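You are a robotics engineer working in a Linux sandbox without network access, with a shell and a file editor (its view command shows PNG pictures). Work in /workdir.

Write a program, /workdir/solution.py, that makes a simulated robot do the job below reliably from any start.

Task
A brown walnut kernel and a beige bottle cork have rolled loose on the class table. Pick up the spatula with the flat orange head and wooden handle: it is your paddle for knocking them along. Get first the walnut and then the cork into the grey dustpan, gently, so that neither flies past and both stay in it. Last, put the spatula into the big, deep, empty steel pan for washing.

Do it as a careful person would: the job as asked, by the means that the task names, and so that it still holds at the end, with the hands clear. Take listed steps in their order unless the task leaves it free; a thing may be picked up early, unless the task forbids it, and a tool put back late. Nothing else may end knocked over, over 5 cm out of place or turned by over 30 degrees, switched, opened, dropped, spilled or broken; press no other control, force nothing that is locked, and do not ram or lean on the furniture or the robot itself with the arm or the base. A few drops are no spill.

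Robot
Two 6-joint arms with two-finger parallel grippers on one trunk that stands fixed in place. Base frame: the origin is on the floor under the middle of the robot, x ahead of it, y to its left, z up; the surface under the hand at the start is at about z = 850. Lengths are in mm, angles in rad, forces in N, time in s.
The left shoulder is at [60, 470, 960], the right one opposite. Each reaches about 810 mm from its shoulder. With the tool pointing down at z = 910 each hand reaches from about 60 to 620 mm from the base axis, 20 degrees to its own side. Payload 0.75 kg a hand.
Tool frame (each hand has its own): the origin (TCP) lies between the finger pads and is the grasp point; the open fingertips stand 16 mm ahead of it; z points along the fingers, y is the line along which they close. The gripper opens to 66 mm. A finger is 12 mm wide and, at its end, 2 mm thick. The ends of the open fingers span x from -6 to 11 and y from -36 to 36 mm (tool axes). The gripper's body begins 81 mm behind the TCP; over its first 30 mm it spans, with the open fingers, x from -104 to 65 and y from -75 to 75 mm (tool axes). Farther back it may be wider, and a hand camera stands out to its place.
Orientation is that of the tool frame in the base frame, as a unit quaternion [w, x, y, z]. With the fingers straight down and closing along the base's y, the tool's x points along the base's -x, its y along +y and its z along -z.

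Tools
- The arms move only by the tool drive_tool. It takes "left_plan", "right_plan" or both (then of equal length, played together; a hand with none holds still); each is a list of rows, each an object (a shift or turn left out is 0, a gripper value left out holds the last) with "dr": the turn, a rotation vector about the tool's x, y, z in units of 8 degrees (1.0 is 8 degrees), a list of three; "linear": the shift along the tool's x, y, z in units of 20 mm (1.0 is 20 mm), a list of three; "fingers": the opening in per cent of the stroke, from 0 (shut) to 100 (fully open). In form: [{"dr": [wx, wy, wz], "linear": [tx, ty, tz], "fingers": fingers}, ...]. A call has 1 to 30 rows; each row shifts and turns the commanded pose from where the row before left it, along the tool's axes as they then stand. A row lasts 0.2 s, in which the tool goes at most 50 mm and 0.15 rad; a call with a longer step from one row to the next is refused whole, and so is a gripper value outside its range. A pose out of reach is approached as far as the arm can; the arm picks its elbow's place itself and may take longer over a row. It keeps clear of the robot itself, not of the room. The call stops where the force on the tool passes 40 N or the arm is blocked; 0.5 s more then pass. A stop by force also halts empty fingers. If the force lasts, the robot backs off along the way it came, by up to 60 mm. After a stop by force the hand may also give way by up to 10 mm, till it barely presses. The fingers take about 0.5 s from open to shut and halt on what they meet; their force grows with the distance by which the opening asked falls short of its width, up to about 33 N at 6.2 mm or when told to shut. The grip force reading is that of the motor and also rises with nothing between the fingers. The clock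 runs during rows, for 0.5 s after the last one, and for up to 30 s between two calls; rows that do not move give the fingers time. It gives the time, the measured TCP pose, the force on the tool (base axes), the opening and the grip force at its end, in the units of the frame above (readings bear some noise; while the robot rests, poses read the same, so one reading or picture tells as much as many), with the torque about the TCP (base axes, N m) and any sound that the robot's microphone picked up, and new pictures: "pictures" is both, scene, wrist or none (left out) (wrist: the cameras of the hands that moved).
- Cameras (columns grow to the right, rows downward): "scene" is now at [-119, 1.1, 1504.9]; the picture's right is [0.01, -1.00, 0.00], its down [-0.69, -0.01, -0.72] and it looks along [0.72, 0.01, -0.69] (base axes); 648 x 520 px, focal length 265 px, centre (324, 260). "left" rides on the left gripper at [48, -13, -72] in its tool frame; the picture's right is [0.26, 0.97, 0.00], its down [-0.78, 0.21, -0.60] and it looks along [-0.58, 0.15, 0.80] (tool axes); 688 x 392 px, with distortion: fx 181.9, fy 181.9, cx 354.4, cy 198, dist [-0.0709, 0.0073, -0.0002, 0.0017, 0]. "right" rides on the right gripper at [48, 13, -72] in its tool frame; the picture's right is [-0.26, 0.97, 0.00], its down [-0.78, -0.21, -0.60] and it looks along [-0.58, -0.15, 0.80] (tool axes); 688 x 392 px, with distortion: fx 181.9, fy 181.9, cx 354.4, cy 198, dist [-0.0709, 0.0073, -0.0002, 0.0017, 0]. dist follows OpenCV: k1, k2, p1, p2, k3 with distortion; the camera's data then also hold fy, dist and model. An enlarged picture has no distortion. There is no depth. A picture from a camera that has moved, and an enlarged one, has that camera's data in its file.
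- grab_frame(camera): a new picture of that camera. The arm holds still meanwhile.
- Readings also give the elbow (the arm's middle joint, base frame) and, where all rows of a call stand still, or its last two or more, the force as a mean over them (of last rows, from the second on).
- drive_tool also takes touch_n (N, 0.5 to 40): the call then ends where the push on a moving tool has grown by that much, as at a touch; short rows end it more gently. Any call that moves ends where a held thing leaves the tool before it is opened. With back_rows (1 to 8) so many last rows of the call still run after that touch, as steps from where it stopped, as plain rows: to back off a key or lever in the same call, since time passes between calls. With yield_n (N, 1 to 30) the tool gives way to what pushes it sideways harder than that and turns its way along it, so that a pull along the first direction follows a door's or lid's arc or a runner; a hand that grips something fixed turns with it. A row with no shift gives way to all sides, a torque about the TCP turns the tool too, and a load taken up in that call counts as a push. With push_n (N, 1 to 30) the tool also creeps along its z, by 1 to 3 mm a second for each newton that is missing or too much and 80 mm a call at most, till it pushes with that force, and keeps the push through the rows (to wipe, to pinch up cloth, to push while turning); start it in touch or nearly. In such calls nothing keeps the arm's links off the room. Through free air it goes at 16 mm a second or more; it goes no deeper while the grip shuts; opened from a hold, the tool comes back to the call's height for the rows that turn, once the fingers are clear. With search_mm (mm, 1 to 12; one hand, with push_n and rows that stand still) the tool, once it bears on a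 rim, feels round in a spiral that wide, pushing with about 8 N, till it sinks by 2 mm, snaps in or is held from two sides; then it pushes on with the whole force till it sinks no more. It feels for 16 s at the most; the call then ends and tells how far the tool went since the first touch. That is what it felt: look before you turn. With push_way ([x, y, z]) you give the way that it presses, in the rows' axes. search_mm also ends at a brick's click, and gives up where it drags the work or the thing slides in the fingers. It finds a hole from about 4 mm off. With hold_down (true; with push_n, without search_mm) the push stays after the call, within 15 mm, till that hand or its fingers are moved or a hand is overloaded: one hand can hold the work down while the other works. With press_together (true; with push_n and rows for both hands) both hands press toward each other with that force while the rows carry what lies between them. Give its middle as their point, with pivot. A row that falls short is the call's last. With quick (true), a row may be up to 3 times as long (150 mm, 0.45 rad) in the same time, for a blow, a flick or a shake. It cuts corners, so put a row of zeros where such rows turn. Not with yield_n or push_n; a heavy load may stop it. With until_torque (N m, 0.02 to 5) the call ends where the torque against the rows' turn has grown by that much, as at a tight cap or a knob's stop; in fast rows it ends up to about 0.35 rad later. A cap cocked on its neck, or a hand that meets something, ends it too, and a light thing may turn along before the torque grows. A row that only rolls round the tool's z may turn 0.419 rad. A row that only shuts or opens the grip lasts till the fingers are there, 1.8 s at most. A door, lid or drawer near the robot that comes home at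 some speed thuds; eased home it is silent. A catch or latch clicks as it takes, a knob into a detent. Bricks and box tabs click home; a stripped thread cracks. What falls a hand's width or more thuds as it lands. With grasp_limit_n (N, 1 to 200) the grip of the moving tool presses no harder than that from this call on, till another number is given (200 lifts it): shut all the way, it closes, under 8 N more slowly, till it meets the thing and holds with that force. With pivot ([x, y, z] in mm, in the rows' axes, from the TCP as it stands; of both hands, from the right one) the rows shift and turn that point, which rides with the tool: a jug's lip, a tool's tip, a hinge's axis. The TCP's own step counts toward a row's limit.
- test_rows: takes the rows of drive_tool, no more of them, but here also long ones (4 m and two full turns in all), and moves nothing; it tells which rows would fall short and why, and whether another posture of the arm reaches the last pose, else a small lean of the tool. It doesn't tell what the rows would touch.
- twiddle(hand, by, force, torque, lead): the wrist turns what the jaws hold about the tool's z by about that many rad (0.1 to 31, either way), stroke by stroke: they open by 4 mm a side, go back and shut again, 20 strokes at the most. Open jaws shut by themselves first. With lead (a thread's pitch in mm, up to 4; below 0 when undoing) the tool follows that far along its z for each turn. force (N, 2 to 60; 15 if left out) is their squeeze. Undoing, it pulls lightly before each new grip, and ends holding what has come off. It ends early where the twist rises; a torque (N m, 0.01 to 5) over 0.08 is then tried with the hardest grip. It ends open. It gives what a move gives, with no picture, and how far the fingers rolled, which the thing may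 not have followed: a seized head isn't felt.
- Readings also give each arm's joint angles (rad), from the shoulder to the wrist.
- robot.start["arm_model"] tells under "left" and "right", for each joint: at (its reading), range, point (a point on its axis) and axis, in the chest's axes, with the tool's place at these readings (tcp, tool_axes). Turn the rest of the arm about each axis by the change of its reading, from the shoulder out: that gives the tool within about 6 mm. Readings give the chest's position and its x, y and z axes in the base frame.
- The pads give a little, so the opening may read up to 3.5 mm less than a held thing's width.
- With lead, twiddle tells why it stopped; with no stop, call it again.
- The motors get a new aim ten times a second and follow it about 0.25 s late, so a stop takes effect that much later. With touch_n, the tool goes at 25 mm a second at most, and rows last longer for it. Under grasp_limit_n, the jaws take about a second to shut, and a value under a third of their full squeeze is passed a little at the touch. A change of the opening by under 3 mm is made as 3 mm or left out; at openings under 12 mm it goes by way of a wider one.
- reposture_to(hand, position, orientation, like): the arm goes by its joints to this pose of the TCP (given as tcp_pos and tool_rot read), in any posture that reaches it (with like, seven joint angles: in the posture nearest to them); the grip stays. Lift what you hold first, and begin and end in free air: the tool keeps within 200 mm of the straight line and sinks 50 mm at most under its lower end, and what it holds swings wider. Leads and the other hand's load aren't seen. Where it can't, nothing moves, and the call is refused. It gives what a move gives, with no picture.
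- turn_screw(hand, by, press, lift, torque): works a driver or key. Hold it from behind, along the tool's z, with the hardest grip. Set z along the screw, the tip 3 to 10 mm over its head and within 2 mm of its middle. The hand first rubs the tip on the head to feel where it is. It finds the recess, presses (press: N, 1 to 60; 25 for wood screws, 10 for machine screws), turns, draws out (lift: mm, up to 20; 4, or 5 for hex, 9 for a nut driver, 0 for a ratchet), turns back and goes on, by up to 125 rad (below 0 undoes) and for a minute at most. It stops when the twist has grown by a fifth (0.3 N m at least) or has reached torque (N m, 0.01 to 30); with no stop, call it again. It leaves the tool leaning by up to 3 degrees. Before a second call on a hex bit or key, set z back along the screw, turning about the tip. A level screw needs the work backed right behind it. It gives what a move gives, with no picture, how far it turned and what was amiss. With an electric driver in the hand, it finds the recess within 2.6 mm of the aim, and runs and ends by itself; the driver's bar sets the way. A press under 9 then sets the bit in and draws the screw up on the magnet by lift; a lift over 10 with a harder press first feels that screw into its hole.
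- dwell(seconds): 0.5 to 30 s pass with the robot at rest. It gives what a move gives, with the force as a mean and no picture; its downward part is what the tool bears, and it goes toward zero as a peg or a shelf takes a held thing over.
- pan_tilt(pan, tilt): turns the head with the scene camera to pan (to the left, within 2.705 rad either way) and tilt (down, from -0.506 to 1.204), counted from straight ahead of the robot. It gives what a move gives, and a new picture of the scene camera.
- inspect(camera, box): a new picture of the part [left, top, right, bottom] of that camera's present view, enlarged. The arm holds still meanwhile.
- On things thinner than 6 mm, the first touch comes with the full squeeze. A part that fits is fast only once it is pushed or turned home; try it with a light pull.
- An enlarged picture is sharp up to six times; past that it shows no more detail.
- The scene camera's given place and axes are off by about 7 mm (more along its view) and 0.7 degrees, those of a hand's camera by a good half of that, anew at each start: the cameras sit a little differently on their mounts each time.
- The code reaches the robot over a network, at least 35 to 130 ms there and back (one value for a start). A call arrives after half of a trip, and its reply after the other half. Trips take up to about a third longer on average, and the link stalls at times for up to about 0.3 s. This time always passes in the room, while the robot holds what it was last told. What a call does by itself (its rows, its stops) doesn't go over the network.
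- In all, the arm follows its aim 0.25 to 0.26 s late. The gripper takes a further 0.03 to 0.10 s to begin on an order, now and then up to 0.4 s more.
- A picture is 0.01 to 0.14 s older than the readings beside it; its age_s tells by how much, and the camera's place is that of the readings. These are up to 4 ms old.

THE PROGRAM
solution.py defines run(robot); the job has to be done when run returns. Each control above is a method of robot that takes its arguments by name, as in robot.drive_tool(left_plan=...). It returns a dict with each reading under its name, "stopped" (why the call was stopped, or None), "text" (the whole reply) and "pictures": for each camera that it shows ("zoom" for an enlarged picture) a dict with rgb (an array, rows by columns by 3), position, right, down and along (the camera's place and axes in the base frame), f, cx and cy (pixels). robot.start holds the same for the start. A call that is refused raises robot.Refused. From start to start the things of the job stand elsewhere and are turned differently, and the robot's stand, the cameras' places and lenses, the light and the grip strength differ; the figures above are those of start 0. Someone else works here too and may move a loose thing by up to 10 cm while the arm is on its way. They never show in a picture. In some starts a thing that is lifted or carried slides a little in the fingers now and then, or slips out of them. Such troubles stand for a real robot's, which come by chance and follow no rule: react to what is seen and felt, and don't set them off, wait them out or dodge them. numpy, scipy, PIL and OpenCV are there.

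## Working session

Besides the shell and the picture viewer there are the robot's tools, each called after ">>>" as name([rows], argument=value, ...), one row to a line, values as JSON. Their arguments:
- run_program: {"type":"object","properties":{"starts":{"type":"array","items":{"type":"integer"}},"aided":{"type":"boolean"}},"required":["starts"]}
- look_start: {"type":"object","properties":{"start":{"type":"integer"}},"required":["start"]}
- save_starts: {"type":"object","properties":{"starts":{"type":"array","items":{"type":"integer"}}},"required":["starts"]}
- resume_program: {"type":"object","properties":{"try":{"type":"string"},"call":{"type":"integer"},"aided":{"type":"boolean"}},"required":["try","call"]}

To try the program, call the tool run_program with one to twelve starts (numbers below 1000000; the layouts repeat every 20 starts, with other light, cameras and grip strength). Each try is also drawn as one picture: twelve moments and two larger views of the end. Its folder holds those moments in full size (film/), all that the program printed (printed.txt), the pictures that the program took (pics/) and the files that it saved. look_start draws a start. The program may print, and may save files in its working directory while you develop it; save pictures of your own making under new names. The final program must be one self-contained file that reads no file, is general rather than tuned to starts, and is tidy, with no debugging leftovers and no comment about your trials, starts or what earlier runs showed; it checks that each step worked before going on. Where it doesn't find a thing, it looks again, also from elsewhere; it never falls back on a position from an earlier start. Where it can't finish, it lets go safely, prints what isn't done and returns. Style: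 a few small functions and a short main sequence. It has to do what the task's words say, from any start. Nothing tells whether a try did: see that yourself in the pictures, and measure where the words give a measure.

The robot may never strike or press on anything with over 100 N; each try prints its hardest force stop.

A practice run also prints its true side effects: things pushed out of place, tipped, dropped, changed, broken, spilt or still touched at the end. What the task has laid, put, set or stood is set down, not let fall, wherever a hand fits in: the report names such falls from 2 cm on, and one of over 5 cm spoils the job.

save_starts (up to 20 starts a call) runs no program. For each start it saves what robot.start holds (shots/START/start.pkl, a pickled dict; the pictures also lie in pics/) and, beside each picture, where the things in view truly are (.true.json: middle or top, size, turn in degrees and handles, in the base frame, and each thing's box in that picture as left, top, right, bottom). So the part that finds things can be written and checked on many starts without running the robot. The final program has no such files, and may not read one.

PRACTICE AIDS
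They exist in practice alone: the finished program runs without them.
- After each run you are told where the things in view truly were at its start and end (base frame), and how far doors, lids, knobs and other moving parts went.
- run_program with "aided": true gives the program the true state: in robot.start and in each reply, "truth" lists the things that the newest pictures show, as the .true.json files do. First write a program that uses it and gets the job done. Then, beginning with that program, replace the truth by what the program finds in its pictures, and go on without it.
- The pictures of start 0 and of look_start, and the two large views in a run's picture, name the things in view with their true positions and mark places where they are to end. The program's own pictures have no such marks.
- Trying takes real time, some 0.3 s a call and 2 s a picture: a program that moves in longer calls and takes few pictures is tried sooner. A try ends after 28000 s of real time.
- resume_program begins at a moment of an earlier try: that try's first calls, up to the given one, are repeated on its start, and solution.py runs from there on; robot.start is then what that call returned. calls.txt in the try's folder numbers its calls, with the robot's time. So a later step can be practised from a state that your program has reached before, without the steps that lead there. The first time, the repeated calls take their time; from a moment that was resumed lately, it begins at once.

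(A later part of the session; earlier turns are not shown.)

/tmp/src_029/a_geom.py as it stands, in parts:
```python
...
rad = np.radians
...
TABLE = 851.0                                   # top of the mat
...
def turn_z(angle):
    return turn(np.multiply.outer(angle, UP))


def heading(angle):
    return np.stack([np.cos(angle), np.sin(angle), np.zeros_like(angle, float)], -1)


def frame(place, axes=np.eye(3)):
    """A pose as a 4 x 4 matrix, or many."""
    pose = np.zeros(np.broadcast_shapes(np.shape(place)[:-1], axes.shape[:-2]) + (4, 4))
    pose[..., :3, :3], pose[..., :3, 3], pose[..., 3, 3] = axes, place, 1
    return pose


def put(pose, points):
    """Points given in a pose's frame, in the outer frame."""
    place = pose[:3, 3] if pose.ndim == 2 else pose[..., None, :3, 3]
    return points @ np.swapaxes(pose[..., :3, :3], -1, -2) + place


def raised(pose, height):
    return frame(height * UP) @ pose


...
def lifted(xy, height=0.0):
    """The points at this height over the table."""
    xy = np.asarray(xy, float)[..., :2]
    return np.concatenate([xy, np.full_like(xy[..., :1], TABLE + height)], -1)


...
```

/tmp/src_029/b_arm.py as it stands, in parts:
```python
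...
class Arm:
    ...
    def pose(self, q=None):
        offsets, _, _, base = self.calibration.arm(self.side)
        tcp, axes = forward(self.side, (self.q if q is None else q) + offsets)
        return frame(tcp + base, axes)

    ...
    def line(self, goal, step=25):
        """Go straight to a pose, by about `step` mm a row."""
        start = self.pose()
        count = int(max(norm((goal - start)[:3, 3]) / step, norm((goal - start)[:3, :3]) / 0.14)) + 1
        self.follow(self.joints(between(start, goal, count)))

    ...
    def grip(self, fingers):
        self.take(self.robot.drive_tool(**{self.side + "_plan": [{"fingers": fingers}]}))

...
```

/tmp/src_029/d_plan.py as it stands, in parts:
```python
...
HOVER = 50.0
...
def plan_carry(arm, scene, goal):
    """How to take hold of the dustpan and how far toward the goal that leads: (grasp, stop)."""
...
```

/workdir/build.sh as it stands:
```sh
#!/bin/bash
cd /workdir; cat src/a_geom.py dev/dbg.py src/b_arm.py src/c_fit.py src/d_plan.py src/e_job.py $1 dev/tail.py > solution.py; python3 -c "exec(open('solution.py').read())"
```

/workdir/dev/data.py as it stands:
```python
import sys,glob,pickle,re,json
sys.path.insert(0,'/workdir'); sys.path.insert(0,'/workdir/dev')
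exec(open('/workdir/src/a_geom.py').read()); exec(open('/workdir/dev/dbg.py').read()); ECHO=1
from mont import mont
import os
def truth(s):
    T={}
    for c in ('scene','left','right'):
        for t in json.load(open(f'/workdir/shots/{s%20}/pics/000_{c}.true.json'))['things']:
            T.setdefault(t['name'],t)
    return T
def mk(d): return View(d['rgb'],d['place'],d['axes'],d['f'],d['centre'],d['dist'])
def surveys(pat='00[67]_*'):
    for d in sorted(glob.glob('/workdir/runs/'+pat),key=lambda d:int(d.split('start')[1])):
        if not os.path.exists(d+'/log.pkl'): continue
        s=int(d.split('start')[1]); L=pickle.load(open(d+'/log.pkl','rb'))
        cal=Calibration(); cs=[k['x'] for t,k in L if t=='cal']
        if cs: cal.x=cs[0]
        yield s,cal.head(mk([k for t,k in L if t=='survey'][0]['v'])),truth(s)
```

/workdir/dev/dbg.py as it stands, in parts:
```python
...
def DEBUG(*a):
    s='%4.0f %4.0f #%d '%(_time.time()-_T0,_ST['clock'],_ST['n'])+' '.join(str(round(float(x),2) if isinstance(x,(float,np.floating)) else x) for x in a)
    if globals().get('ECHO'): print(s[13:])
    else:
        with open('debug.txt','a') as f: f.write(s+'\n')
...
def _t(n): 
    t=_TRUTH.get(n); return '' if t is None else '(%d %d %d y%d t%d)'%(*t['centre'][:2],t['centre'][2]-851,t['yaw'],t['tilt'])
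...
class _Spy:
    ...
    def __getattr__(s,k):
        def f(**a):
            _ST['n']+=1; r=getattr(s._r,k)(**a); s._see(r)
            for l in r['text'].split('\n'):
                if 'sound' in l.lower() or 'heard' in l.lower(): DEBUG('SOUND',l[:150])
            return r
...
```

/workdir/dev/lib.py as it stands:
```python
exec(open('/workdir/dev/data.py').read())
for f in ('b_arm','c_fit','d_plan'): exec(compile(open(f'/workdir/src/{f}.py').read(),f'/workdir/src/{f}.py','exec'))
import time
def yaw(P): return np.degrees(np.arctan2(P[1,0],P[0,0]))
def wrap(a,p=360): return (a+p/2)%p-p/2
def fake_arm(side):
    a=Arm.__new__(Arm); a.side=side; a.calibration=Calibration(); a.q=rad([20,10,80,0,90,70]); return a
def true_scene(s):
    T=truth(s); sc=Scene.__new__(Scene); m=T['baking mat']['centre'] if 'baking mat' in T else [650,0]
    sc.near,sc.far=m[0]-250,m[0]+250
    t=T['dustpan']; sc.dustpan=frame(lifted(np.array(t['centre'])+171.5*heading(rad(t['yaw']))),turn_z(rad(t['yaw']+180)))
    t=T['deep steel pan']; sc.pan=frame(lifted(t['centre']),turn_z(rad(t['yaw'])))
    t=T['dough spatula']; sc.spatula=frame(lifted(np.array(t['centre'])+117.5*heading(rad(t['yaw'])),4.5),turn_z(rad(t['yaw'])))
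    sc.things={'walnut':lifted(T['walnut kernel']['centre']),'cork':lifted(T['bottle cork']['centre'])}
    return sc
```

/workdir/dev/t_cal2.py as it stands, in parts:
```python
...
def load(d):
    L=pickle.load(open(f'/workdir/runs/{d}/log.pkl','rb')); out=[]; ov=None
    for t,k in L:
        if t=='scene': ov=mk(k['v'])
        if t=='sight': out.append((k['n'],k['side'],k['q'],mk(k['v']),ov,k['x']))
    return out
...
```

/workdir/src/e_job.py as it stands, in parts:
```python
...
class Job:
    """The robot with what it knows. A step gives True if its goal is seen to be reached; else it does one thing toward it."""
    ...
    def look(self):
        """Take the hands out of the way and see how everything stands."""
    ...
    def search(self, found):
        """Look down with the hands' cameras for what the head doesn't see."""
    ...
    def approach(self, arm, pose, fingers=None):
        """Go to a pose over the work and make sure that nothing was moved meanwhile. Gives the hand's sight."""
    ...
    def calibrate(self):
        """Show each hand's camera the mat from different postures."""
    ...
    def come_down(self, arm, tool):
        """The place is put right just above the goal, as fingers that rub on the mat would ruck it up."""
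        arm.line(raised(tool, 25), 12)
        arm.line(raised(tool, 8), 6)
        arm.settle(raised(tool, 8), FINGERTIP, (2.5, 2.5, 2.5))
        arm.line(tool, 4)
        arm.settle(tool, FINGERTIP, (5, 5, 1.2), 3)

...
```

```bash
cd /workdir && cat > dev/t_fl.py <<'E'
import glob,re,sys,numpy as np
def C(l):
    m=re.search(r'C \((\S+) (\S+) (\S+) y(\S+) t(\S+)\) D \((\S+) (\S+) \S+ y(\S+)',l); x,y,z,yw,t,dx,dy,dyaw=map(float,m.groups())
    a=np.radians(dyaw); return round(171.5-((x-dx)*np.cos(a)+(y-dy)*np.sin(a))),int(z),int(t),round((yw-dyaw+180)%360-180)
for d in sorted(sum([glob.glob('/workdir/runs/'+a) for a in sys.argv[1:]],[])):
    try: L=open(d+'/debug.txt').read().split('\n')
    except Exception: continue
    for i,l in enumerate(L):
        if 'flicked cork' in l:
            b=next(x for x in L[i-1::-1] if ' cork tip' in x); dep=re.search(r' d(\S+) cork',b)
            j=next((k for k in range(i,len(L)) if 'SCENE' in L[k]),None)
            nx=''
            if j:
                m=re.search(r'\((\S+) (\S+) \S+ y(\S+) t',L[j]); c=re.findall(r'\((\S+ \S+ \S+ y\S+ t\S+)\)',L[j+1])[-1]
                nx=C('C (%s) D (%s %s 0 y%s'%(c,*m.groups()))
            print(d[14:],'d',dep and dep[1],'h',re.search(r'true (\S+)',b)[1],C(b),'->',C(l),'->',nx)
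E
python3 dev/t_fl.py '02[3-9]*' '030*'
```

```text
023_start302 d -17 h 7 (-12, 14, 0, 79) -> (-1, 19, 41, 79) -> (-1, 19, 41, 79)
023_start302 d -18 h 7 (-12, 16, 4, 76) -> (-2, 19, 36, 76) -> (-2, 19, 36, 76)
023_start302 d -10 h 7 (-11, 15, 3, 74) -> (-2, 20, 35, 72) -> (-14, 15, 0, 73)
023_start302 d -18 h 7 (-12, 16, 3, 66) -> (0, 20, 44, 71) -> (12, 14, 87, 95)
023_start304 d -18 h 5 (-13, 15, 1, 32) -> (-1, 20, 40, 31) -> (0, 20, 41, 32)
023_start304 d -21 h 8 (-11, 15, 3, 34) -> (-3, 19, 41, 33) -> (-3, 19, 41, 33)
023_start304 d -10 h 7 (-13, 16, 2, 30) -> (7, 15, 78, -2) -> (7, 14, 88, -54)
023_start306 d -24 h 6 (-13, 15, 0, 97) -> (4, 17, 8, 98) -> (5, 17, 9, 99)
023_start310 d -24 h 7 (-15, 15, 0, -117) -> (0, 19, 42, -111) -> (11, 14, 87, -85)
023_start312 d -18 h 5 (-12, 15, 0, -10) -> (0, 19, 42, -11) -> (0, 19, 42, -11)
023_start316 d -24 h 6 (-12, 16, 2, -172) -> (1, 20, 45, -168) -> (7, 14, 87, -109)
023_start317 d -15 h 7 (-12, 16, 3, -64) -> (-1, 20, 39, -71) -> (-14, 15, 0, -64)
023_start317 d -18 h 7 (-12, 16, 4, -64) -> (-1, 20, 39, -70) -> (-1, 20, 39, -70)
023_start317 d -16 h 4 (-13, 15, 0, -63) -> (2, 19, 50, -72) -> (9, 14, 87, -88)
023_start319 d -12 h 4 (-10, 17, 7, 6) -> (1, 19, 50, 10) -> (11, 14, 87, 69)
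024_start302 d -24 h 6 (-12, 15, 0, 81) -> (-1, 19, 43, 91) -> (8, 14, 87, 101)
024_start321 d -24 h 7 (-12, 15, 1, -11) -> (-1, 19, 40, -13) -> (-1, 19, 42, -11)
024_start323 d -12 h 9 (-10, 16, 11, -134) -> (-1, 19, 39, -128) -> (-13, 15, 0, -132)
024_start323 d -16 h 8 (-12, 16, 5, -144) -> (-1, 20, 42, -142) -> (7, 13, 88, -118)
024_start327 d -17 h 6 (-13, 16, 2, -47) -> (2, 19, 53, -56) -> (8, 14, 87, -75)
024_start328 d -18 h 8 (-12, 16, 5, 32) -> (-3, 19, 40, 36) -> (7, 13, 87, -54)
028_start325 d -18 h 8 (-12, 17, 7, 156) -> (-2, 19, 40, 153) -> (-15, 15, 0, 154)
028_start325 d -18 h 8 (-11, 16, 4, 160) -> (-1, 19, 39, 161) -> (12, 14, 87, 112)
028_start327 d -18 h 6 (-13, 15, 2, -66) -> (-1, 19, 40, -68) -> (-1, 19, 40, -69)
028_start327 d -19 h 7 (-13, 15, 1, -64) -> (-1, 19, 40, -69) -> (0, 19, 41, -69)
028_start327 d -13 h 7 (-12, 16, 5, -67) -> (-4, 19, 33, -67) -> (-4, 19, 33, -67)
028_start327 d -15 h 7 (-13, 15, 1, -66) -> (2, 19, 51, -73) -> (8, 14, 87, -89)
028_start328 d -20 h 7 (-13, 15, 1, 83) -> (-1, 20, 42, 91) -> (10, 14, 87, 96)
028_start329 d -18 h 7 (-12, 16, 3, -81) -> (-1, 20, 42, -86) -> (-15, 15, 0, -82)
028_start329 d -25 h 6 (-12, 15, 1, -81) -> (0, 20, 41, -85) -> (0, 20, 41, -85)
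028_start334 d -24 h 7 (-12, 15, 1, 96) -> (2, 19, 53, 86) -> (8, 14, 87, 76)
028_start335 d -24 h 6 (-13, 15, 0, 116) -> (-1, 20, 41, 105) -> (0, 20, 42, 105)
028_start338 d -24 h 7 (-12, 16, 2, -101) -> (-1, 19, 41, -102) -> (-2, 19, 39, -112)
028_start338 d -19 h 8 (-13, 15, 1, -119) -> (-3, 19, 35, -115) -> (-3, 19, 35, -115)
029_start340 d -24 h 5 (-13, 15, 1, -101) -> (2, 19, 48, -88) -> (8, 13, 87, -77)
029_start341 d -18 h 6 (-12, 15, 1, -8) -> (-2, 19, 39, -10) -> (-14, 15, 0, -10)
029_start342 d -18 h 5 (-12, 15, 0, 45) -> (1, 20, 43, 53) -> (1, 20, 43, 53)
029_start343 d -18 h 6 (-12, 16, 2, -123) -> (0, 20, 42, -117) -> (0, 20, 41, -118)
029_start343 d -12 h 6 (-12, 16, 1, -122) -> (-2, 19, 38, -115) -> (-2, 19, 39, -115)
029_start343 d -24 h 6 (-14, 15, 1, -131) -> (1, 19, 48, -128) -> (8, 14, 87, -102)
029_start346 d -24 h 7 (-15, 12, 90, -94) -> (7, 17, 10, 167) -> (7, 17, 10, 167)
029_start350 d -18 h 6 (-13, 15, 0, -140) -> (-2, 19, 41, -131) -> (-2, 20, 42, -131)
029_start352 d -24 h 7 (-13, 15, 1, 24) -> (-1, 20, 42, 24) -> (0, 20, 43, 25)
029_start353 d -20 h 8 (-12, 16, 5, 85) -> (-2, 19, 40, 88) -> (-2, 19, 41, 88)
029_start353 d -22 h 8 (-11, 16, 4, 86) -> (-1, 19, 41, 89) -> (8, 14, 87, 102)
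029_start356 d -24 h 6 (-12, 16, 2, 152) -> (-1, 20, 38, 147) -> (-14, 15, 0, 154)
029_start356 d -23 h 7 (-13, 15, 1, 157) -> (-2, 20, 37, 148) -> (-14, 15, 0, 152)
029_start356 d -23 h 11 (-11, 16, 3, 153) -> (-3, 20, 36, 148) -> (-12, 16, 2, 166)
029_start359 d -18 h 7 (-12, 15, 3, -10) -> (-2, 19, 38, -11) -> (-3, 19, 38, -11)
029_start359 d -21 h 6 (-12, 15, 0, -9) -> (11, 14, 87, 80) -> (11, 14, 87, 81)
030_start341 d -6 h 7 (-12, 15, 1, -27) -> (-2, 19, 42, -33) -> (8, 14, 87, -77)
030_start344 d -24 h 6 (-13, 15, 1, 25) -> (-2, 20, 39, 24) -> (-1, 20, 40, 25)
030_start344 d -13 h 7 (-11, 16, 4, 20) -> (-2, 19, 43, 25) -> (-14, 15, 0, 23)
030_start344 d -12 h 5 (-13, 15, 0, 27) -> (-2, 19, 41, 33) -> (-2, 19, 41, 33)
030_start344 d -10 h 6 (-13, 15, 1, 26) -> (-1, 20, 39, 31) -> (-14, 15, 0, 23)
030_start344 d -6 h 9 (-14, 11, 96, 85) -> (-14, 11, 96, 85) -> (-14, 11, 96, 85)
030_start344 d -18 h 6 (-13, 12, 101, 97) -> (-4, 17, 140, 123) -> (-18, 11, 95, 89)
030_start348 d -25 h 8 (-11, 16, 5, 57) -> (-2, 20, 38, 70) -> (-15, 15, 0, 65)
030_start348 d -17 h 8 (-11, 16, 7, 64) -> (-2, 19, 36, 68) -> (-14, 15, 0, 66)
030_start348 d -17 h 8 (-10, 16, 11, 67) -> (9, 14, 87, 88) -> (9, 14, 87, 88)
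030_start400 d -20 h 6 (-12, 15, 2, -85) -> (-2, 20, 36, -85) -> (-3, 20, 36, -84)
030_start402 d -30 h 4 (-49, 11, 92, 118) -> (-49, 11, 93, 119) -> (-49, 11, 93, 119)
030_start402 d -30 h 6 (-14, 12, 99, 172) -> (-3, 17, 143, -170) -> (-17, 11, 93, -163)
030_start402 d -24 h 6 (-14, 11, 98, -177) -> (-1, 18, 148, -180) -> (-16, 11, 93, -104)
030_start410 d -24 h 6 (-13, 15, 0, -119) -> (0, 19, 41, -118) -> (9, 14, 87, -92)
030_start413 d -18 h 9 (-11, 16, 6, 82) -> (-2, 20, 40, 87) -> (11, 14, 87, 93)
030_start415 d -18 h 5 (-12, 15, 0, -154) -> (0, 20, 42, -151) -> (-15, 15, 0, -158)
030_start415 d -18 h 6 (-12, 15, 1, -161) -> (0, 20, 39, -156) -> (-14, 15, 0, -164)
030_start415 d -24 h 6 (-13, 15, 1, -166) -> (0, 20, 43, -158) -> (1, 20, 43, -158)
030_start417 d -24 h 7 (-12, 15, 1, -11) -> (-2, 20, 38, -16) -> (-2, 20, 38, -16)
030_start418 d -15 h 7 (-11, 16, 4, -97) -> (11, 14, 87, -90) -> (10, 14, 87, -92)
```

```bash
cd /workdir && ls runs/030_start402/pics/*.png | xargs -n1 basename | awk -F_ '$1>=510 && $1<=560' | tr '\n' ' '; python3 - <<'E'
import cv2,glob,numpy as np
fs=[f for f in sorted(glob.glob('/workdir/runs/030_start402/pics/*_left.png')) if 516<int(f.split('/')[-1][:3])<545]
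print(fs); ims=[cv2.imread(f) for f in fs[:4]]
cv2.imwrite('/tmp/v.png',np.vstack([np.hstack(ims[:2]),np.hstack(ims[2:4])]))
E
```

```text
510_left.png 514_zoom.png 515_zoom.png 517_left.png 518_zoom.png 524_left.png 526_left.png 533_zoom.png 534_zoom.png 536_left.png 537_zoom.png 545_left.png 547_left.png 549_left.png 555_zoom.png 556_zoom.png 558_right.png 559_zoom.png ['/workdir/runs/030_start402/pics/517_left.png', '/workdir/runs/030_start402/pics/524_left.png', '/workdir/runs/030_start402/pics/526_left.png', '/workdir/runs/030_start402/pics/536_left.png']
```

View /tmp/v.png

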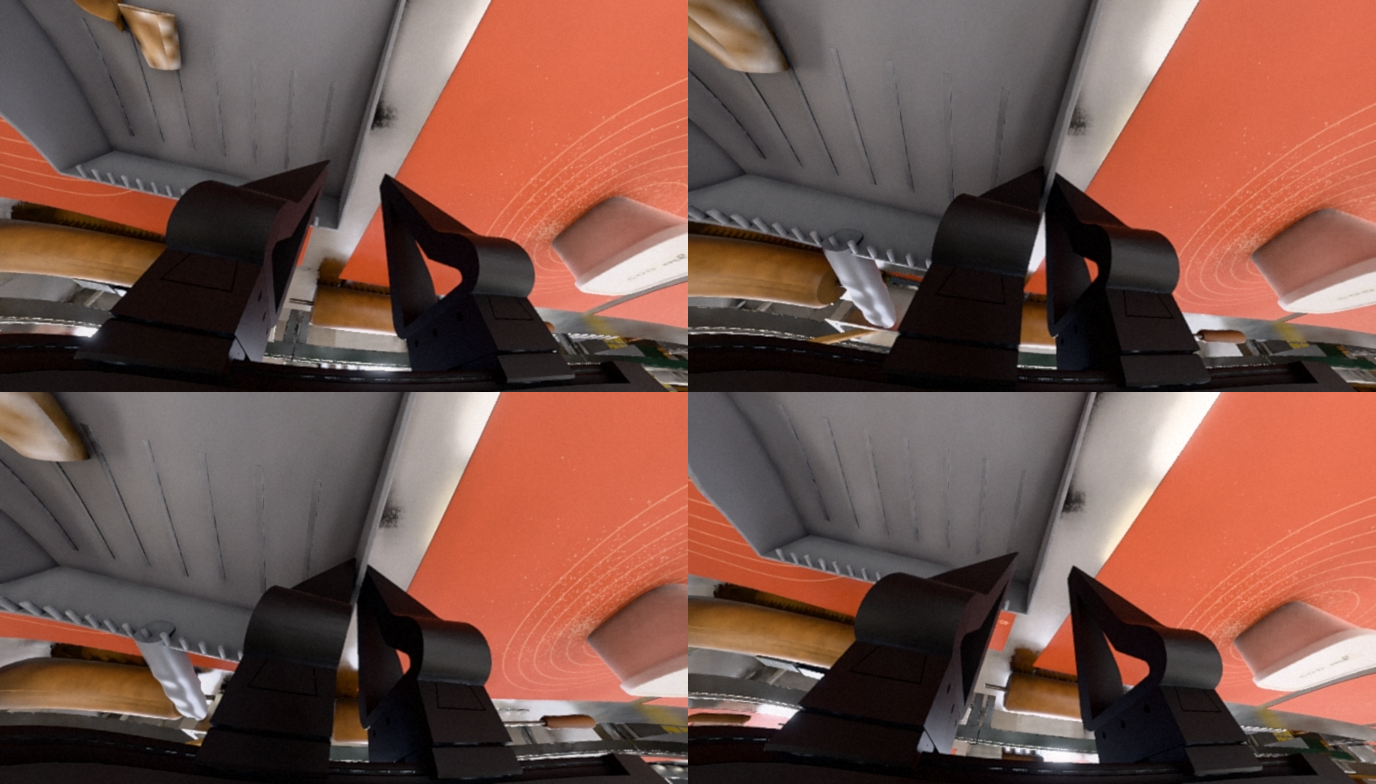

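```bash
cd /workdir && cat dev/tail.py && cat > dev/e13.py <<'E'

def run(robot):
    job=Job(robot); job.look(); job.calibrate(); job.look()
    arm=job.left; rng=np.random.default_rng(int(abs(arm.q[0])*1e6)%1000)
    def true():
        t=_TRUTH['dustpan']; return frame(lifted(np.array(t['centre'])+171.5*heading(rad(t['yaw']))),turn_z(rad(t['yaw']+180)))
    home=job.scene.dustpan; off=inv(true())@home
    tool,stop=plan_carry(arm,job.scene,home@frame([20,0,0]))
    job.approach(arm,raised(home@tool,HOVER),fingers=50); job.come_down(arm,home@tool)
    for dz in [4]*7+[0]*5+[-3]*5+[-6]*6:
        try:
            d=true()@off; goal=home@frame([rng.uniform(-5,25),rng.uniform(-14,14),0],turn_z(rng.uniform(-.06,.06)))
            arm.line(d@tool,4); arm.grip(0); z0=(arm.pose()@inv(tool)); 
            arm.line(raised(d@tool,28),7); arm.line(raised(goal@tool,28),10); arm.line(raised(goal@tool,8+max(dz,0)),5); f0=arm.force.copy()
            arm.line(raised(goal@tool,dz),3); z1=(arm.pose()@inv(tool)); f1=arm.force.copy(); a=_t('dustpan')
            arm.grip(50); z2=(arm.pose()@inv(tool))
            P=np.array([[0,120,0],[140,120,0]])*[1,np.sign(tool[1,3]),1]
            DEBUG('EXP dz',dz,'z',put(z0,P)[:,2]-TABLE,put(z1,P)[:,2]-TABLE,put(z2,P)[:,2]-TABLE,'f',f1-f0,a,_t('dustpan'))
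            if norm((true()@off-goal)[:3,3])>25: DEBUG('BOOM'); break
        except Trouble as e:
            DEBUG('EXP trouble',e); arm.grip(50)
    arm.line(raised(arm.pose(),HOVER),12); job.look()
E
sed -i "s/if 'sound' in l.lower() or 'heard' in l.lower(): DEBUG('SOUND',l\[:150\])/if 'sound' in l.lower() or 'heard' in l.lower() or 'passed its limit' in l: DEBUG('SOUND',k,l[:150])/" dev/dbg.py; ./build.sh dev/e13.py
```

```text
_run=run
def run(robot):
    try: _run(_Spy(robot))
    except Exception: DEBUG('CRASH',_tb.format_exc()); raise
    finally: DEBUG('END real %.0f'%(_time.time()-_T0)); DUMP()
```

>>> run_program(starts=[402,400,341,344], aided=true)

```text
start 402: the program ran to its end; ended at 270 s after 179 calls; force stops 1, the hardest at 40 N; side effects: none; picture: runs/031_start402/film.png
truly, at the start (base frame, mm): dough spatula middle [298.0, -167.0, 856.0], turned 93.0 degrees; walnut kernel middle [412.0, 136.0, 855.0], turned -169.0 degrees; dustpan middle [538.0, 290.0, 883.0], turned 180.0 degrees; bottle cork middle [482.0, 121.0, 865.0], turned -91.0 degrees; deep steel pan middle [565.0, -310.0, 901.0], turned -79.0 degrees; baking mat middle [500.0, 53.0, 851.0], its own corners [[250.0, 398.0, 851.0], [250.0, -292.0, 851.0], [749.0, -290.0, 851.0], [750.0, 398.0, 851.0]], 100% lying open
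truly, at the end (base frame, mm): dough spatula middle [299.0, -166.0, 856.0], turned 93.0 degrees; dustpan middle [581.0, 274.0, 888.0], turned -173.0 degrees; bottle cork middle [485.0, 108.0, 866.0], turned -87.0 degrees; deep steel pan middle [565.0, -309.0, 901.0], turned -79.0 degrees; lidded tub lid middle [520.0, -700.0, 916.0], turned -180.0 degrees; lidded tub middle [520.0, -700.0, 884.0], turned -180.0 degrees; baking mat middle [505.0, -655.0, 851.0], its own corners [[255.0, -315.0, 851.0], [255.0, -995.0, 851.0], [755.0, -995.0, 851.0], [755.0, -315.0, 851.0]], 100% lying open; lidded tub lid middle [530.0, 780.0, 916.0], turned -177.0 degrees; lidded tub middle [530.0, 780.0, 884.0], turned -177.0 degrees; baking mat middle [515.0, 813.0, 851.0], its own corners [[269.0, 1170.0, 851.0], [262.0, 460.0, 851.0], [762.0, 456.0, 851.0], [769.0, 1165.0, 851.0]], 100% lying open

start 400: the program ran to its end; ended at 302 s after 190 calls; force stops 0; side effects: dustpan was pushed out of place; picture: runs/031_start400/film.png
truly, at the start (base frame, mm): dough spatula middle [432.0, -61.0, 856.0], turned -69.0 degrees; walnut kernel middle [494.0, 128.0, 855.0], turned 57.0 degrees; dustpan middle [587.0, 290.0, 883.0], turned 180.0 degrees; bottle cork middle [557.0, -48.0, 865.0], turned 115.0 degrees; deep steel pan middle [503.0, -310.0, 901.0], turned 5.0 degrees; baking mat middle [550.0, 53.0, 851.0], its own corners [[301.0, 398.0, 851.0], [300.0, -292.0, 851.0], [799.0, -292.0, 851.0], [800.0, 397.0, 851.0]], 100% lying open
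truly, at the end (base frame, mm): dough spatula middle [426.0, -70.0, 856.0], turned -66.0 degrees; walnut kernel middle [464.0, 93.0, 856.0], turned -58.0 degrees; dustpan middle [639.0, 269.0, 883.0], turned 177.0 degrees; bottle cork middle [557.0, -48.0, 865.0], turned 115.0 degrees; deep steel pan middle [503.0, -310.0, 901.0], turned 5.0 degrees; lidded tub lid middle [570.0, -700.0, 916.0], turned -180.0 degrees; lidded tub middle [570.0, -700.0, 884.0], turned -180.0 degrees; baking mat middle [555.0, -655.0, 851.0], its own corners [[305.0, -315.0, 851.0], [305.0, -995.0, 851.0], [805.0, -995.0, 851.0], [805.0, -315.0, 851.0]], 100% lying open; lidded tub lid middle [580.0, 780.0, 916.0], turned -177.0 degrees; lidded tub middle [580.0, 780.0, 884.0], turned -177.0 degrees; baking mat middle [565.0, 813.0, 851.0], its own corners [[319.0, 1170.0, 851.0], [312.0, 460.0, 851.0], [812.0, 456.0, 851.0], [819.0, 1165.0, 851.0]], 100% lying open

start 341: the program ran to its end; ended at 280 s after 198 calls; force stops 0; side effects: none; picture: runs/031_start341/film.png
truly, at the start (base frame, mm): dough spatula middle [341.0, -27.0, 856.0], turned -175.0 degrees; walnut kernel middle [359.0, 110.0, 855.0], turned -174.0 degrees; dustpan middle [537.0, 290.0, 883.0], turned 180.0 degrees; bottle cork middle [450.0, 80.0, 865.0], turned -180.0 degrees; deep steel pan middle [500.0, -250.0, 901.0], turned -90.0 degrees; baking mat middle [500.0, 53.0, 851.0], its own corners [[250.0, 398.0, 851.0], [250.0, -292.0, 851.0], [750.0, -292.0, 851.0], [750.0, 398.0, 851.0]], 100% lying open
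truly, at the end (base frame, mm): dough spatula middle [341.0, -27.0, 856.0], turned -175.0 degrees; walnut kernel middle [365.0, 95.0, 859.0], turned 146.0 degrees; dustpan middle [542.0, 274.0, 883.0], turned -174.0 degrees; bottle cork middle [447.0, 73.0, 866.0], turned 153.0 degrees; deep steel pan middle [500.0, -250.0, 901.0], turned -90.0 degrees; lidded tub lid middle [520.0, -700.0, 916.0], turned -180.0 degrees; lidded tub middle [520.0, -700.0, 884.0], turned -180.0 degrees; baking mat middle [505.0, -655.0, 851.0], its own corners [[255.0, -315.0, 851.0], [255.0, -995.0, 851.0], [755.0, -995.0, 851.0], [755.0, -315.0, 851.0]], 100% lying open; lidded tub lid middle [530.0, 780.0, 916.0], turned -177.0 degrees; lidded tub middle [530.0, 780.0, 884.0], turned -177.0 degrees; baking mat middle [515.0, 813.0, 851.0], its own corners [[268.0, 1170.0, 851.0], [262.0, 460.0, 851.0], [762.0, 456.0, 851.0], [768.0, 1166.0, 851.0]], 100% lying open; baking spit middle [805.0, 708.0, 882.0], turned -90.0 degrees

start 344: the program ran to its end; ended at 281 s after 197 calls; force stops 0; side effects: none; picture: runs/031_start344/film.png
truly, at the start (base frame, mm): dough spatula middle [390.0, -20.0, 856.0], turned -19.0 degrees; walnut kernel middle [422.0, 98.0, 856.0], turned 61.0 degrees; dustpan middle [588.0, 340.0, 883.0], turned 180.0 degrees; bottle cork middle [474.0, 116.0, 865.0], turned -144.0 degrees; deep steel pan middle [598.0, -255.0, 901.0], turned 108.0 degrees; baking mat middle [550.0, 103.0, 851.0], its own corners [[300.0, 448.0, 851.0], [300.0, -242.0, 851.0], [800.0, -242.0, 851.0], [800.0, 447.0, 851.0]], 100% lying open
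truly, at the end (base frame, mm): dough spatula middle [391.0, -20.0, 856.0], turned -19.0 degrees; dustpan middle [597.0, 334.0, 883.0], turned -180.0 degrees; bottle cork middle [474.0, 116.0, 865.0], turned -144.0 degrees; deep steel pan middle [598.0, -255.0, 901.0], turned 108.0 degrees; lidded tub lid middle [570.0, -650.0, 916.0], turned -180.0 degrees; lidded tub middle [570.0, -650.0, 884.0], turned -180.0 degrees; baking mat middle [555.0, -605.0, 851.0], its own corners [[305.0, -265.0, 851.0], [305.0, -945.0, 851.0], [805.0, -945.0, 851.0], [805.0, -265.0, 851.0]], 100% lying open; lidded tub lid middle [580.0, 830.0, 916.0], turned -177.0 degrees; lidded tub middle [580.0, 830.0, 884.0], turned -177.0 degrees; baking mat middle [565.0, 863.0, 851.0], its own corners [[319.0, 1220.0, 851.0], [315.0, 510.0, 851.0], [812.0, 505.0, 851.0], [819.0, 1215.0, 851.0]], 100% lying open
```

```bash
cd /workdir && for s in 402 400 341 344; do echo == $s; grep -E "EXP|BOOM|SOUND" runs/031_start$s/debug.txt | cut -c11-190; done
```

```text
== 402
#42 EXP dz 4 z [-1.6 -1.6] [3.8 3.1] [1.3 0.6] f [-2.7  0.4  1.7] (540 284 35 y-178 t1) (540 285 32 y-178 t0)
#49 EXP dz 4 z [-0.8 -0.2] [4.2 3.4] [3.8 3.1] f [-0.6 -1.3  0.6] (551 260 34 y176 t1) (550 260 32 y176 t0)
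#56 EXP dz 4 z [0.3 1.4] [4.3 4.3] [4.3 4. ] f [0.  1.3 1.9] (548 272 34 y-179 t1) (548 272 32 y-179 t0)
#63 EXP dz 4 z [-1.  -0.2] [4.3 3.9] [1.4 1.6] f [0.  1.7 0.1] (535 285 34 y179 t1) (535 285 32 y179 t0)
#70 EXP dz 4 z [0.8 1.8] [4.4 4.8] [4.2 4.2] f [0.4 1.3 1.2] (540 290 34 y-177 t1) (540 291 32 y-177 t0)
#77 EXP dz 4 z [-0.6  0. ] [3.4 3.3] [2.9 2.8] f [2.  1.  0.8] (541 287 34 y-177 t1) (541 288 32 y-177 t0)
#84 EXP dz 4 z [-0.   1.2] [4.6 4.6] [4.2 4.2] f [-0.5 -2.2  0.8] (540 264 34 y179 t1) (540 264 32 y179 t0)
#91 EXP dz 0 z [0.6 0.8] [-0.1  0.4] [-0.4  0.1] f [ 1.2 -1.1  3.5] (540 281 32 y179 t0) (541 281 32 y179 t0)
#98 EXP dz 0 z [1.  1.2] [-0.   0.8] [-2.5 -2. ] f [11.4  0.1  7.9] (563 276 32 y179 t0) (563 276 32 y179 t0)
#105 EXP dz 0 z [2.8 3.6] [1.6 2.8] [-0.1  0.3] f [ 7.3 -0.3  5.7] (555 291 32 y-180 t0) (556 290 32 y180 t0)
#112 EXP dz 0 z [0.7 0.2] [ 0.2 -0.1] [-0.  -0.3] f [-0.6  1.3  0.7] (545 282 32 y-180 t0) (545 283 32 y-180 t0)
#119 EXP dz 0 z [-1.2 -1.9] [-1.5 -1.8] [-1.9 -2.2] f [ 1.4 -0.4  1. ] (551 273 33 y-178 t0) (551 273 32 y-178 t0)
#126 EXP dz -3 z [2.3 2.3] [-0.  1.] [-3.4 -2.4] f [-0.3  2.1  5.8] (550 298 32 y-178 t0) (550 298 32 y-177 t0)
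#133 EXP dz -3 z [-1.7 -1.4] [-1.7 -1.4] [-3.  -2.4] f [1.4 0.9 3.2] (541 284 32 y178 t0) (541 284 32 y178 t0)
#140 EXP dz -3 z [0.6 0.9] [14.7 22.2] [-4.4 -5.1] f [-9.5  0.4  6.8] (553 283 36 y179 t2) (552 284 32 y180 t0)
#147 EXP dz -3 z [4.4 5.4] [1.3 2.3] [-4.7 -4.8] f [-3.9  0.3  6. ] (559 276 33 y178 t1) (558 275 32 y178 t0)
#154 EXP dz -3 z [3.6 4. ] [1.  0.8] [-5.1 -5.2] f [-1.6  2.6 11.7] (532 289 32 y180 t1) (532 288 32 y180 t0)
#161 EXP dz -6 z [2.4 3.1] [-1.9  0.7] [-7.  -5.5] f [ 8.6  1.6 14. ] (563 280 35 y-179 t2) (563 277 32 y-178 t0)
#168 EXP dz -6 z [-1.5 -2.2] [-2.6 -2.9] [-6.  -4.9] f [-2.4  0.5  8. ] (554 265 32 y180 t0) (555 257 32 y179 t0)
#175 SOUND drive_tool stopped in row 1 (left hand): the force on the tool passed its limit at 40 N (the readings are from after the stop); the commanded pose is now the mea
#175 EXP dz -6 z [-2.3 -2.2] [11.8 22.3] [-2.7 -2.7] f [-4.5  3.9  5.2] (568 274 37 y-180 t3) (579 275 40 y-174 t4)
#175 BOOM
== 400
#41 EXP dz 4 z [0.4 0.1] [3.6 3.6] [3.4 3.4] f [0.6 0.3 1.7] (605 301 34 y-177 t1) (605 302 32 y-177 t0)
#48 EXP dz 4 z [0.8 2. ] [4.2 3.9] [3.7 3.2] f [-7.2  2.9  3. ] (603 297 33 y-178 t1) (602 297 32 y-178 t0)
#55 EXP dz 4 z [-0.4 -0.9] [3.7 3.7] [3.8 3.5] f [-1.2 -0.9  2.3] (587 284 35 y179 t1) (587 284 32 y179 t0)
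#62 EXP dz 4 z [-0.1  2.2] [4.3 4.3] [4. 4.] f [1.3 0.7 2.3] (589 272 33 y177 t1) (588 272 32 y177 t0)
#69 EXP dz 4 z [1.3 2.7] [3.3 3.1] [3.3 3.1] f [-17.2   2.8  -3.5] (610 282 32 y-179 t0) (610 282 32 y-179 t0)
#76 EXP dz 4 z [-2.1 -1.6] [4. 4.] [3.8 3.8] f [0.4 0.6 1.6] (597 292 35 y-179 t1) (597 293 32 y-179 t0)
#83 EXP dz 4 z [-0.4  0.5] [4.5 4.2] [4.3 4. ] f [-1.  -0.3 -0.9] (582 279 34 y-177 t1) (582 279 32 y-177 t0)
#90 EXP dz 0 z [-0.1 -0.1] [1.3 1. ] [1.  0.7] f [-0.2 -0.1  1.6] (590 276 33 y178 t0) (590 276 32 y178 t0)
#97 EXP dz 0 z [1.4 2.8] [2.5 3.1] [2.5 3.1] f [-0.8  1.4  1.9] (586 273 32 y177 t0) (586 274 32 y177 t0)
#104 EXP dz 0 z [2.7 4.1] [2.1 3.2] [4.6 6.3] f [13.4  0.1 10.3] (592 296 34 y-177 t1) (592 297 32 y-177 t0)
#111 EXP dz 0 z [1.3 2.4] [1.6 1.9] [1.  1.6] f [1.7 0.8 4.1] (585 302 32 y-179 t0) (585 302 32 y-179 t0)
#118 EXP dz 0 z [-1.6 -2.2] [2.7 3.8] [3.1 4.5] f [ 3.4 -1.8  6.7] (595 301 32 y-178 t0) (597 304 32 y-178 t0)
#125 EXP dz -3 z [0.7 1. ] [11.2 16.8] [13.6 19.5] f [-21.5   4.8   2.8] (612 279 33 y-179 t1) (613 280 32 y-179 t0)
#132 EXP dz -3 z [-14.6  -6.4] [-12.3  -7. ] [-12.3  -6.7] f [ 6.6 -0.2 10. ] (606 294 32 y-178 t0) (606 294 32 y-178 t0)
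#139 EXP dz -3 z [-14.3  -9. ] [-9.6 -5.7] [-9.6 -5.7] f [ 2.7 -0.7  5.5] (607 276 32 y-180 t0) (606 275 32 y-180 t0)
#146 EXP dz -3 z [-11.8  -9. ] [-7.1 -3.1] [-7. -3.] f [ 3.6 -0.4  2.5] (594 274 32 y-180 t0) (594 274 32 y-180 t0)
#153 EXP dz -3 z [-4.1 -2.7] [-5.2 -4.4] [-5.1 -4.3] f [-29.3   4.2 -25.7] (593 288 32 y176 t0) (593 288 32 y176 t0)
#157 EXP trouble the left arm was stopped
#165 EXP dz -6 z [-7.7 -3.4] [ -8.7 -10.9] [-5.9 -7.6] f [-14.    2.8  27.8] (573 295 36 y-179 t2) (574 295 32 y-179 t0)
#172 EXP dz -6 z [-14.8  -6.9] [-6.  -5.7] [-5.9 -5.6] f [-20.5   2.2 -20.2] (602 293 33 y-178 t1) (602 293 32 y-178 t0)
#179 EXP dz -6 z [1.3 2.2] [-5.1 -5.1] [-4.6 -4.9] f [-27.5   3.3 -25.7] (606 270 32 y176 t0) (606 270 32 y176 t0)
#186 EXP dz -6 z [ 2.2 -6.6] [-7.  -6.1] [-7.1 -6. ] f [-18.2   3.9 -20.5] (639 269 33 y177 t0) (639 269 32 y177 t0)
#186 BOOM
== 341
#40 EXP dz 4 z [0.5 0.6] [3.4 3. ] [2.9 2. ] f [-4.6 -0.1  0.5] (546 280 34 y-178 t1) (546 280 32 y-178 t0)
#47 EXP dz 4 z [-0.6 -0.4] [4.2 3.9] [3.9 3.4] f [ 1.3  0.1 -0.2] (551 285 34 y177 t1) (551 286 32 y177 t0)
#54 EXP dz 4 z [-0.3  0.2] [4.4 4. ] [3.3 3. ] f [ 0.6 -0.2  0.3] (558 282 34 y180 t1) (558 282 32 y180 t0)
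#61 EXP dz 4 z [-0.8 -0.8] [4.2 3.9] [3.7 3.1] f [ 0.4 -0.5  1.8] (548 262 35 y177 t1) (548 263 32 y177 t0)
#68 EXP dz 4 z [1.8 3.5] [17.8 24. ] [-0.1 -0.9] f [-8.2  0.6  6.9] (554 284 32 y179 t1) (553 286 32 y-180 t0)
#75 EXP dz 4 z [-1.4 -0.8] [3.5 3. ] [4.1 4.7] f [17.3 -2.  -8.7] (549 278 34 y180 t1) (549 278 32 y179 t0)
#82 EXP dz 4 z [-1.6 -1.4] [3.1 2.6] [2.5 2.3] f [2.9 0.4 0.9] (537 292 34 y-180 t1) (537 293 32 y-180 t0)
#89 EXP dz 0 z [-0.  -0.1] [4.9 6.1] [0.7 1.1] f [ 2.5 -0.6  7.2] (550 280 32 y178 t0) (550 279 32 y178 t0)
#96 EXP dz 0 z [-1.9 -2.1] [-1.1 -1. ] [-1.  -1.1] f [0.2 0.5 0.9] (538 286 33 y-179 t0) (538 286 32 y-179 t0)
#103 EXP dz 0 z [0.9 1.4] [2.  1.8] [0.5 0.7] f [ 1.7 -0.7  2.9] (553 273 32 y179 t0) (553 273 32 y179 t0)
#110 EXP dz 0 z [-1.3 -1.8] [-0.5 -0.7] [-3.9 -3.7] f [0.8 1.2 1.1] (559 269 33 y178 t0) (559 269 32 y178 t0)
#117 EXP dz 0 z [1.6 2.6] [1.4 2.3] [-0.4 -0.3] f [0.  1.3 2. ] (542 273 32 y-179 t0) (542 273 32 y-179 t0)
#124 EXP dz -3 z [-0.2 -0.8] [-1.4 -0.8] [-3.7 -3.4] f [3.1 0.8 4.1] (562 291 32 y-180 t0) (562 291 32 y180 t0)
#131 EXP dz -3 z [2.1 2.2] [-2.  -1.2] [-3.8 -3.8] f [ 1.8 -0.8  8.3] (563 279 32 y179 t0) (563 278 32 y179 t0)
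#138 EXP dz -3 z [0.5 0.8] [-0.2  0. ] [-3.8 -3.3] f [ 5.7 -0.8 10.2] (548 288 32 y178 t0) (548 288 32 y179 t0)
#145 EXP dz -3 z [0.7 1.1] [0.3 0.6] [-4.1 -3.7] f [3.9 0.  7.5] (543 279 32 y-178 t0) (543 278 32 y-178 t0)
#152 EXP dz -3 z [-2.9 -3.3] [-3.5 -3.4] [-4.4 -4. ] f [-0.5 -0.8  4.1] (534 265 32 y177 t0) (534 265 32 y177 t0)
#159 EXP dz -6 z [-0.4 -0.8] [-2.5 -1.1] [-5.4 -5.2] f [-0.7 -0.1  7.4] (541 268 32 y178 t0) (541 268 32 y178 t0)
#166 EXP dz -6 z [-1.6 -1.2] [-2.1 -1.3] [-4.1 -4.4] f [10.4 -0.9  9.6] (556 282 32 y179 t0) (556 282 32 y179 t0)
#173 EXP dz -6 z [5.  6.2] [1.8 4. ] [-4.7 -4.7] f [ 1.3 -0.4 12.1] (534 270 32 y177 t0) (534 270 32 y177 t0)
#180 EXP dz -6 z [3.7 4.2] [1. 3.] [-5.  -4.8] f [-4.  2. 12.] (558 294 34 y179 t1) (557 294 32 y180 t0)
#187 EXP dz -6 z [1.8 1.3] [-1.   0.1] [-6.6 -5.6] f [ 6.7 -1.2 14.2] (554 282 34 y-178 t1) (554 280 32 y-178 t0)
#194 EXP dz -6 z [-1.9 -2.7] [0.4 2.2] [-5.6 -5.5] f [ 0.2  1.3 11.9] (535 286 33 y-179 t1) (534 286 32 y-179 t0)
== 344
#41 EXP dz 4 z [-0.9 -1.6] [14.5 16.9] [3.  2.1] f [-1.3  1.5  6.9] (590 345 32 y-180 t1) (589 346 32 y-179 t0)
#48 EXP dz 4 z [-4.8 -5.9] [2.3 2. ] [2.2 2.1] f [-1.4  1.5 -1.1] (611 353 37 y-178 t2) (611 353 32 y-178 t0)
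#55 EXP dz 4 z [-4.5 -4.9] [3.1 2.7] [6.1 7.4] f [22.8 -0.6 -6.9] (607 338 37 y-177 t2) (607 338 32 y-177 t0)
#62 EXP dz 4 z [-2.7 -2.5] [3.4 2.8] [1.4 1.3] f [1.7 0.2 1. ] (607 352 35 y-178 t1) (607 352 32 y-178 t0)
#69 EXP dz 4 z [0.2 0.4] [4.3 4. ] [2.1 2.3] f [6.5 1.  2.6] (594 337 34 y178 t1) (594 337 32 y178 t0)
#76 EXP dz 4 z [0.6 0.6] [4.6 4.5] [2.5 2.1] f [-0.8  0.8  0.8] (603 342 34 y179 t1) (603 343 32 y179 t0)
#83 EXP dz 4 z [0.5 2.4] [4.7 4.6] [4.  3.7] f [0.3 0.9 0.3] (596 340 33 y178 t0) (596 340 32 y178 t0)
#89 EXP trouble the left arm was stopped
#97 EXP dz 0 z [0.3 0.6] [0.3 0.5] [0.  0.2] f [8.4 0.8 5.9] (602 347 32 y-180 t0) (602 346 32 y-180 t0)
#104 EXP dz 0 z [1.1 1.6] [3.  4.6] [0.6 0.9] f [12.6  0.5  8.6] (614 334 32 y178 t0) (614 334 32 y178 t0)
#111 EXP dz 0 z [1.  1.5] [1.6 1.8] [-0.2 -0.2] f [-0.6 -0.8  3.3] (591 327 32 y179 t0) (591 327 32 y179 t0)
#118 EXP dz 0 z [1.1 1.9] [2.1 1.7] [ 0.1 -0.9] f [-10.5   0.   -0.1] (610 344 32 y-180 t0) (609 344 32 y-180 t0)
#122 EXP trouble the left arm was stopped
#130 EXP dz -3 z [-2.2 -2. ] [-1.3 -1.6] [-3.1 -3.2] f [-2.4  0.6  2.6] (598 318 32 y178 t0) (597 317 32 y178 t0)
#137 EXP dz -3 z [2.6 2.5] [0.5 1.8] [-2.7 -2.5] f [10.7  1.2 11. ] (587 326 32 y180 t0) (587 326 32 y-180 t0)
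#144 EXP dz -3 z [2.6 2. ] [1.  1.8] [-4.5 -4. ] f [ 1.2 -0.2  5.7] (606 337 32 y180 t0) (606 336 32 y180 t0)
#151 EXP dz -3 z [-0.7 -0.2] [1.8 4.8] [-4.4 -4. ] f [10.5  1.8 12.3] (610 352 34 y-177 t2) (611 351 32 y-177 t0)
#158 EXP dz -6 z [-0.6 -1. ] [-1.9 -1.7] [-5.6 -5.7] f [-2.4  1.9  5.8] (603 327 32 y179 t0) (602 327 32 y179 t0)
#165 EXP dz -6 z [3.9 4.1] [1.7 3.3] [-8.3 -7.8] f [ 2.   0.8 11.3] (608 332 33 y-180 t0) (607 332 32 y-180 t0)
#172 EXP dz -6 z [-3.5 -4.5] [-3.9 -4.6] [-8.  -8.7] f [-3.1  0.4  4.5] (611 352 32 y-177 t0) (611 352 32 y-177 t0)
#179 EXP dz -6 z [5.9 7.5] [2.2 6.1] [-7.3 -7.4] f [ 2.   1.5 11. ] (592 332 34 y179 t1) (591 332 32 y180 t0)
#186 EXP dz -6 z [2.2 1. ] [-0.3  1.9] [-10.5 -10.5] f [-1.9  1.7  4.5] (610 345 33 y-177 t1) (609 345 32 y-177 t0)
#193 EXP dz -6 z [-4.1 -5.6] [-5.9 -6. ] [-8.6 -9. ] f [12.3 -1.4  9.8] (598 334 33 y-180 t1) (597 334 32 y-180 t0)
```

```bash
cd /workdir && cat > /tmp/a.py <<'E'
exec(open('/workdir/dev/lib.py').read())
ims=[]
for s in (402,400,341,344):
    L=pickle.load(open(f'runs/031_start{s}/log.pkl','rb')); k=[k for t,k in L if t=='scene'][-1]
    ims.append(k['v']['rgb'][80:400,180:640,::-1])
cv2.imwrite('/tmp/v.png',np.vstack([np.hstack(ims[:2]),np.hstack(ims[2:])]))
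E
python3 /tmp/a.py
```

```text
(no output)
```

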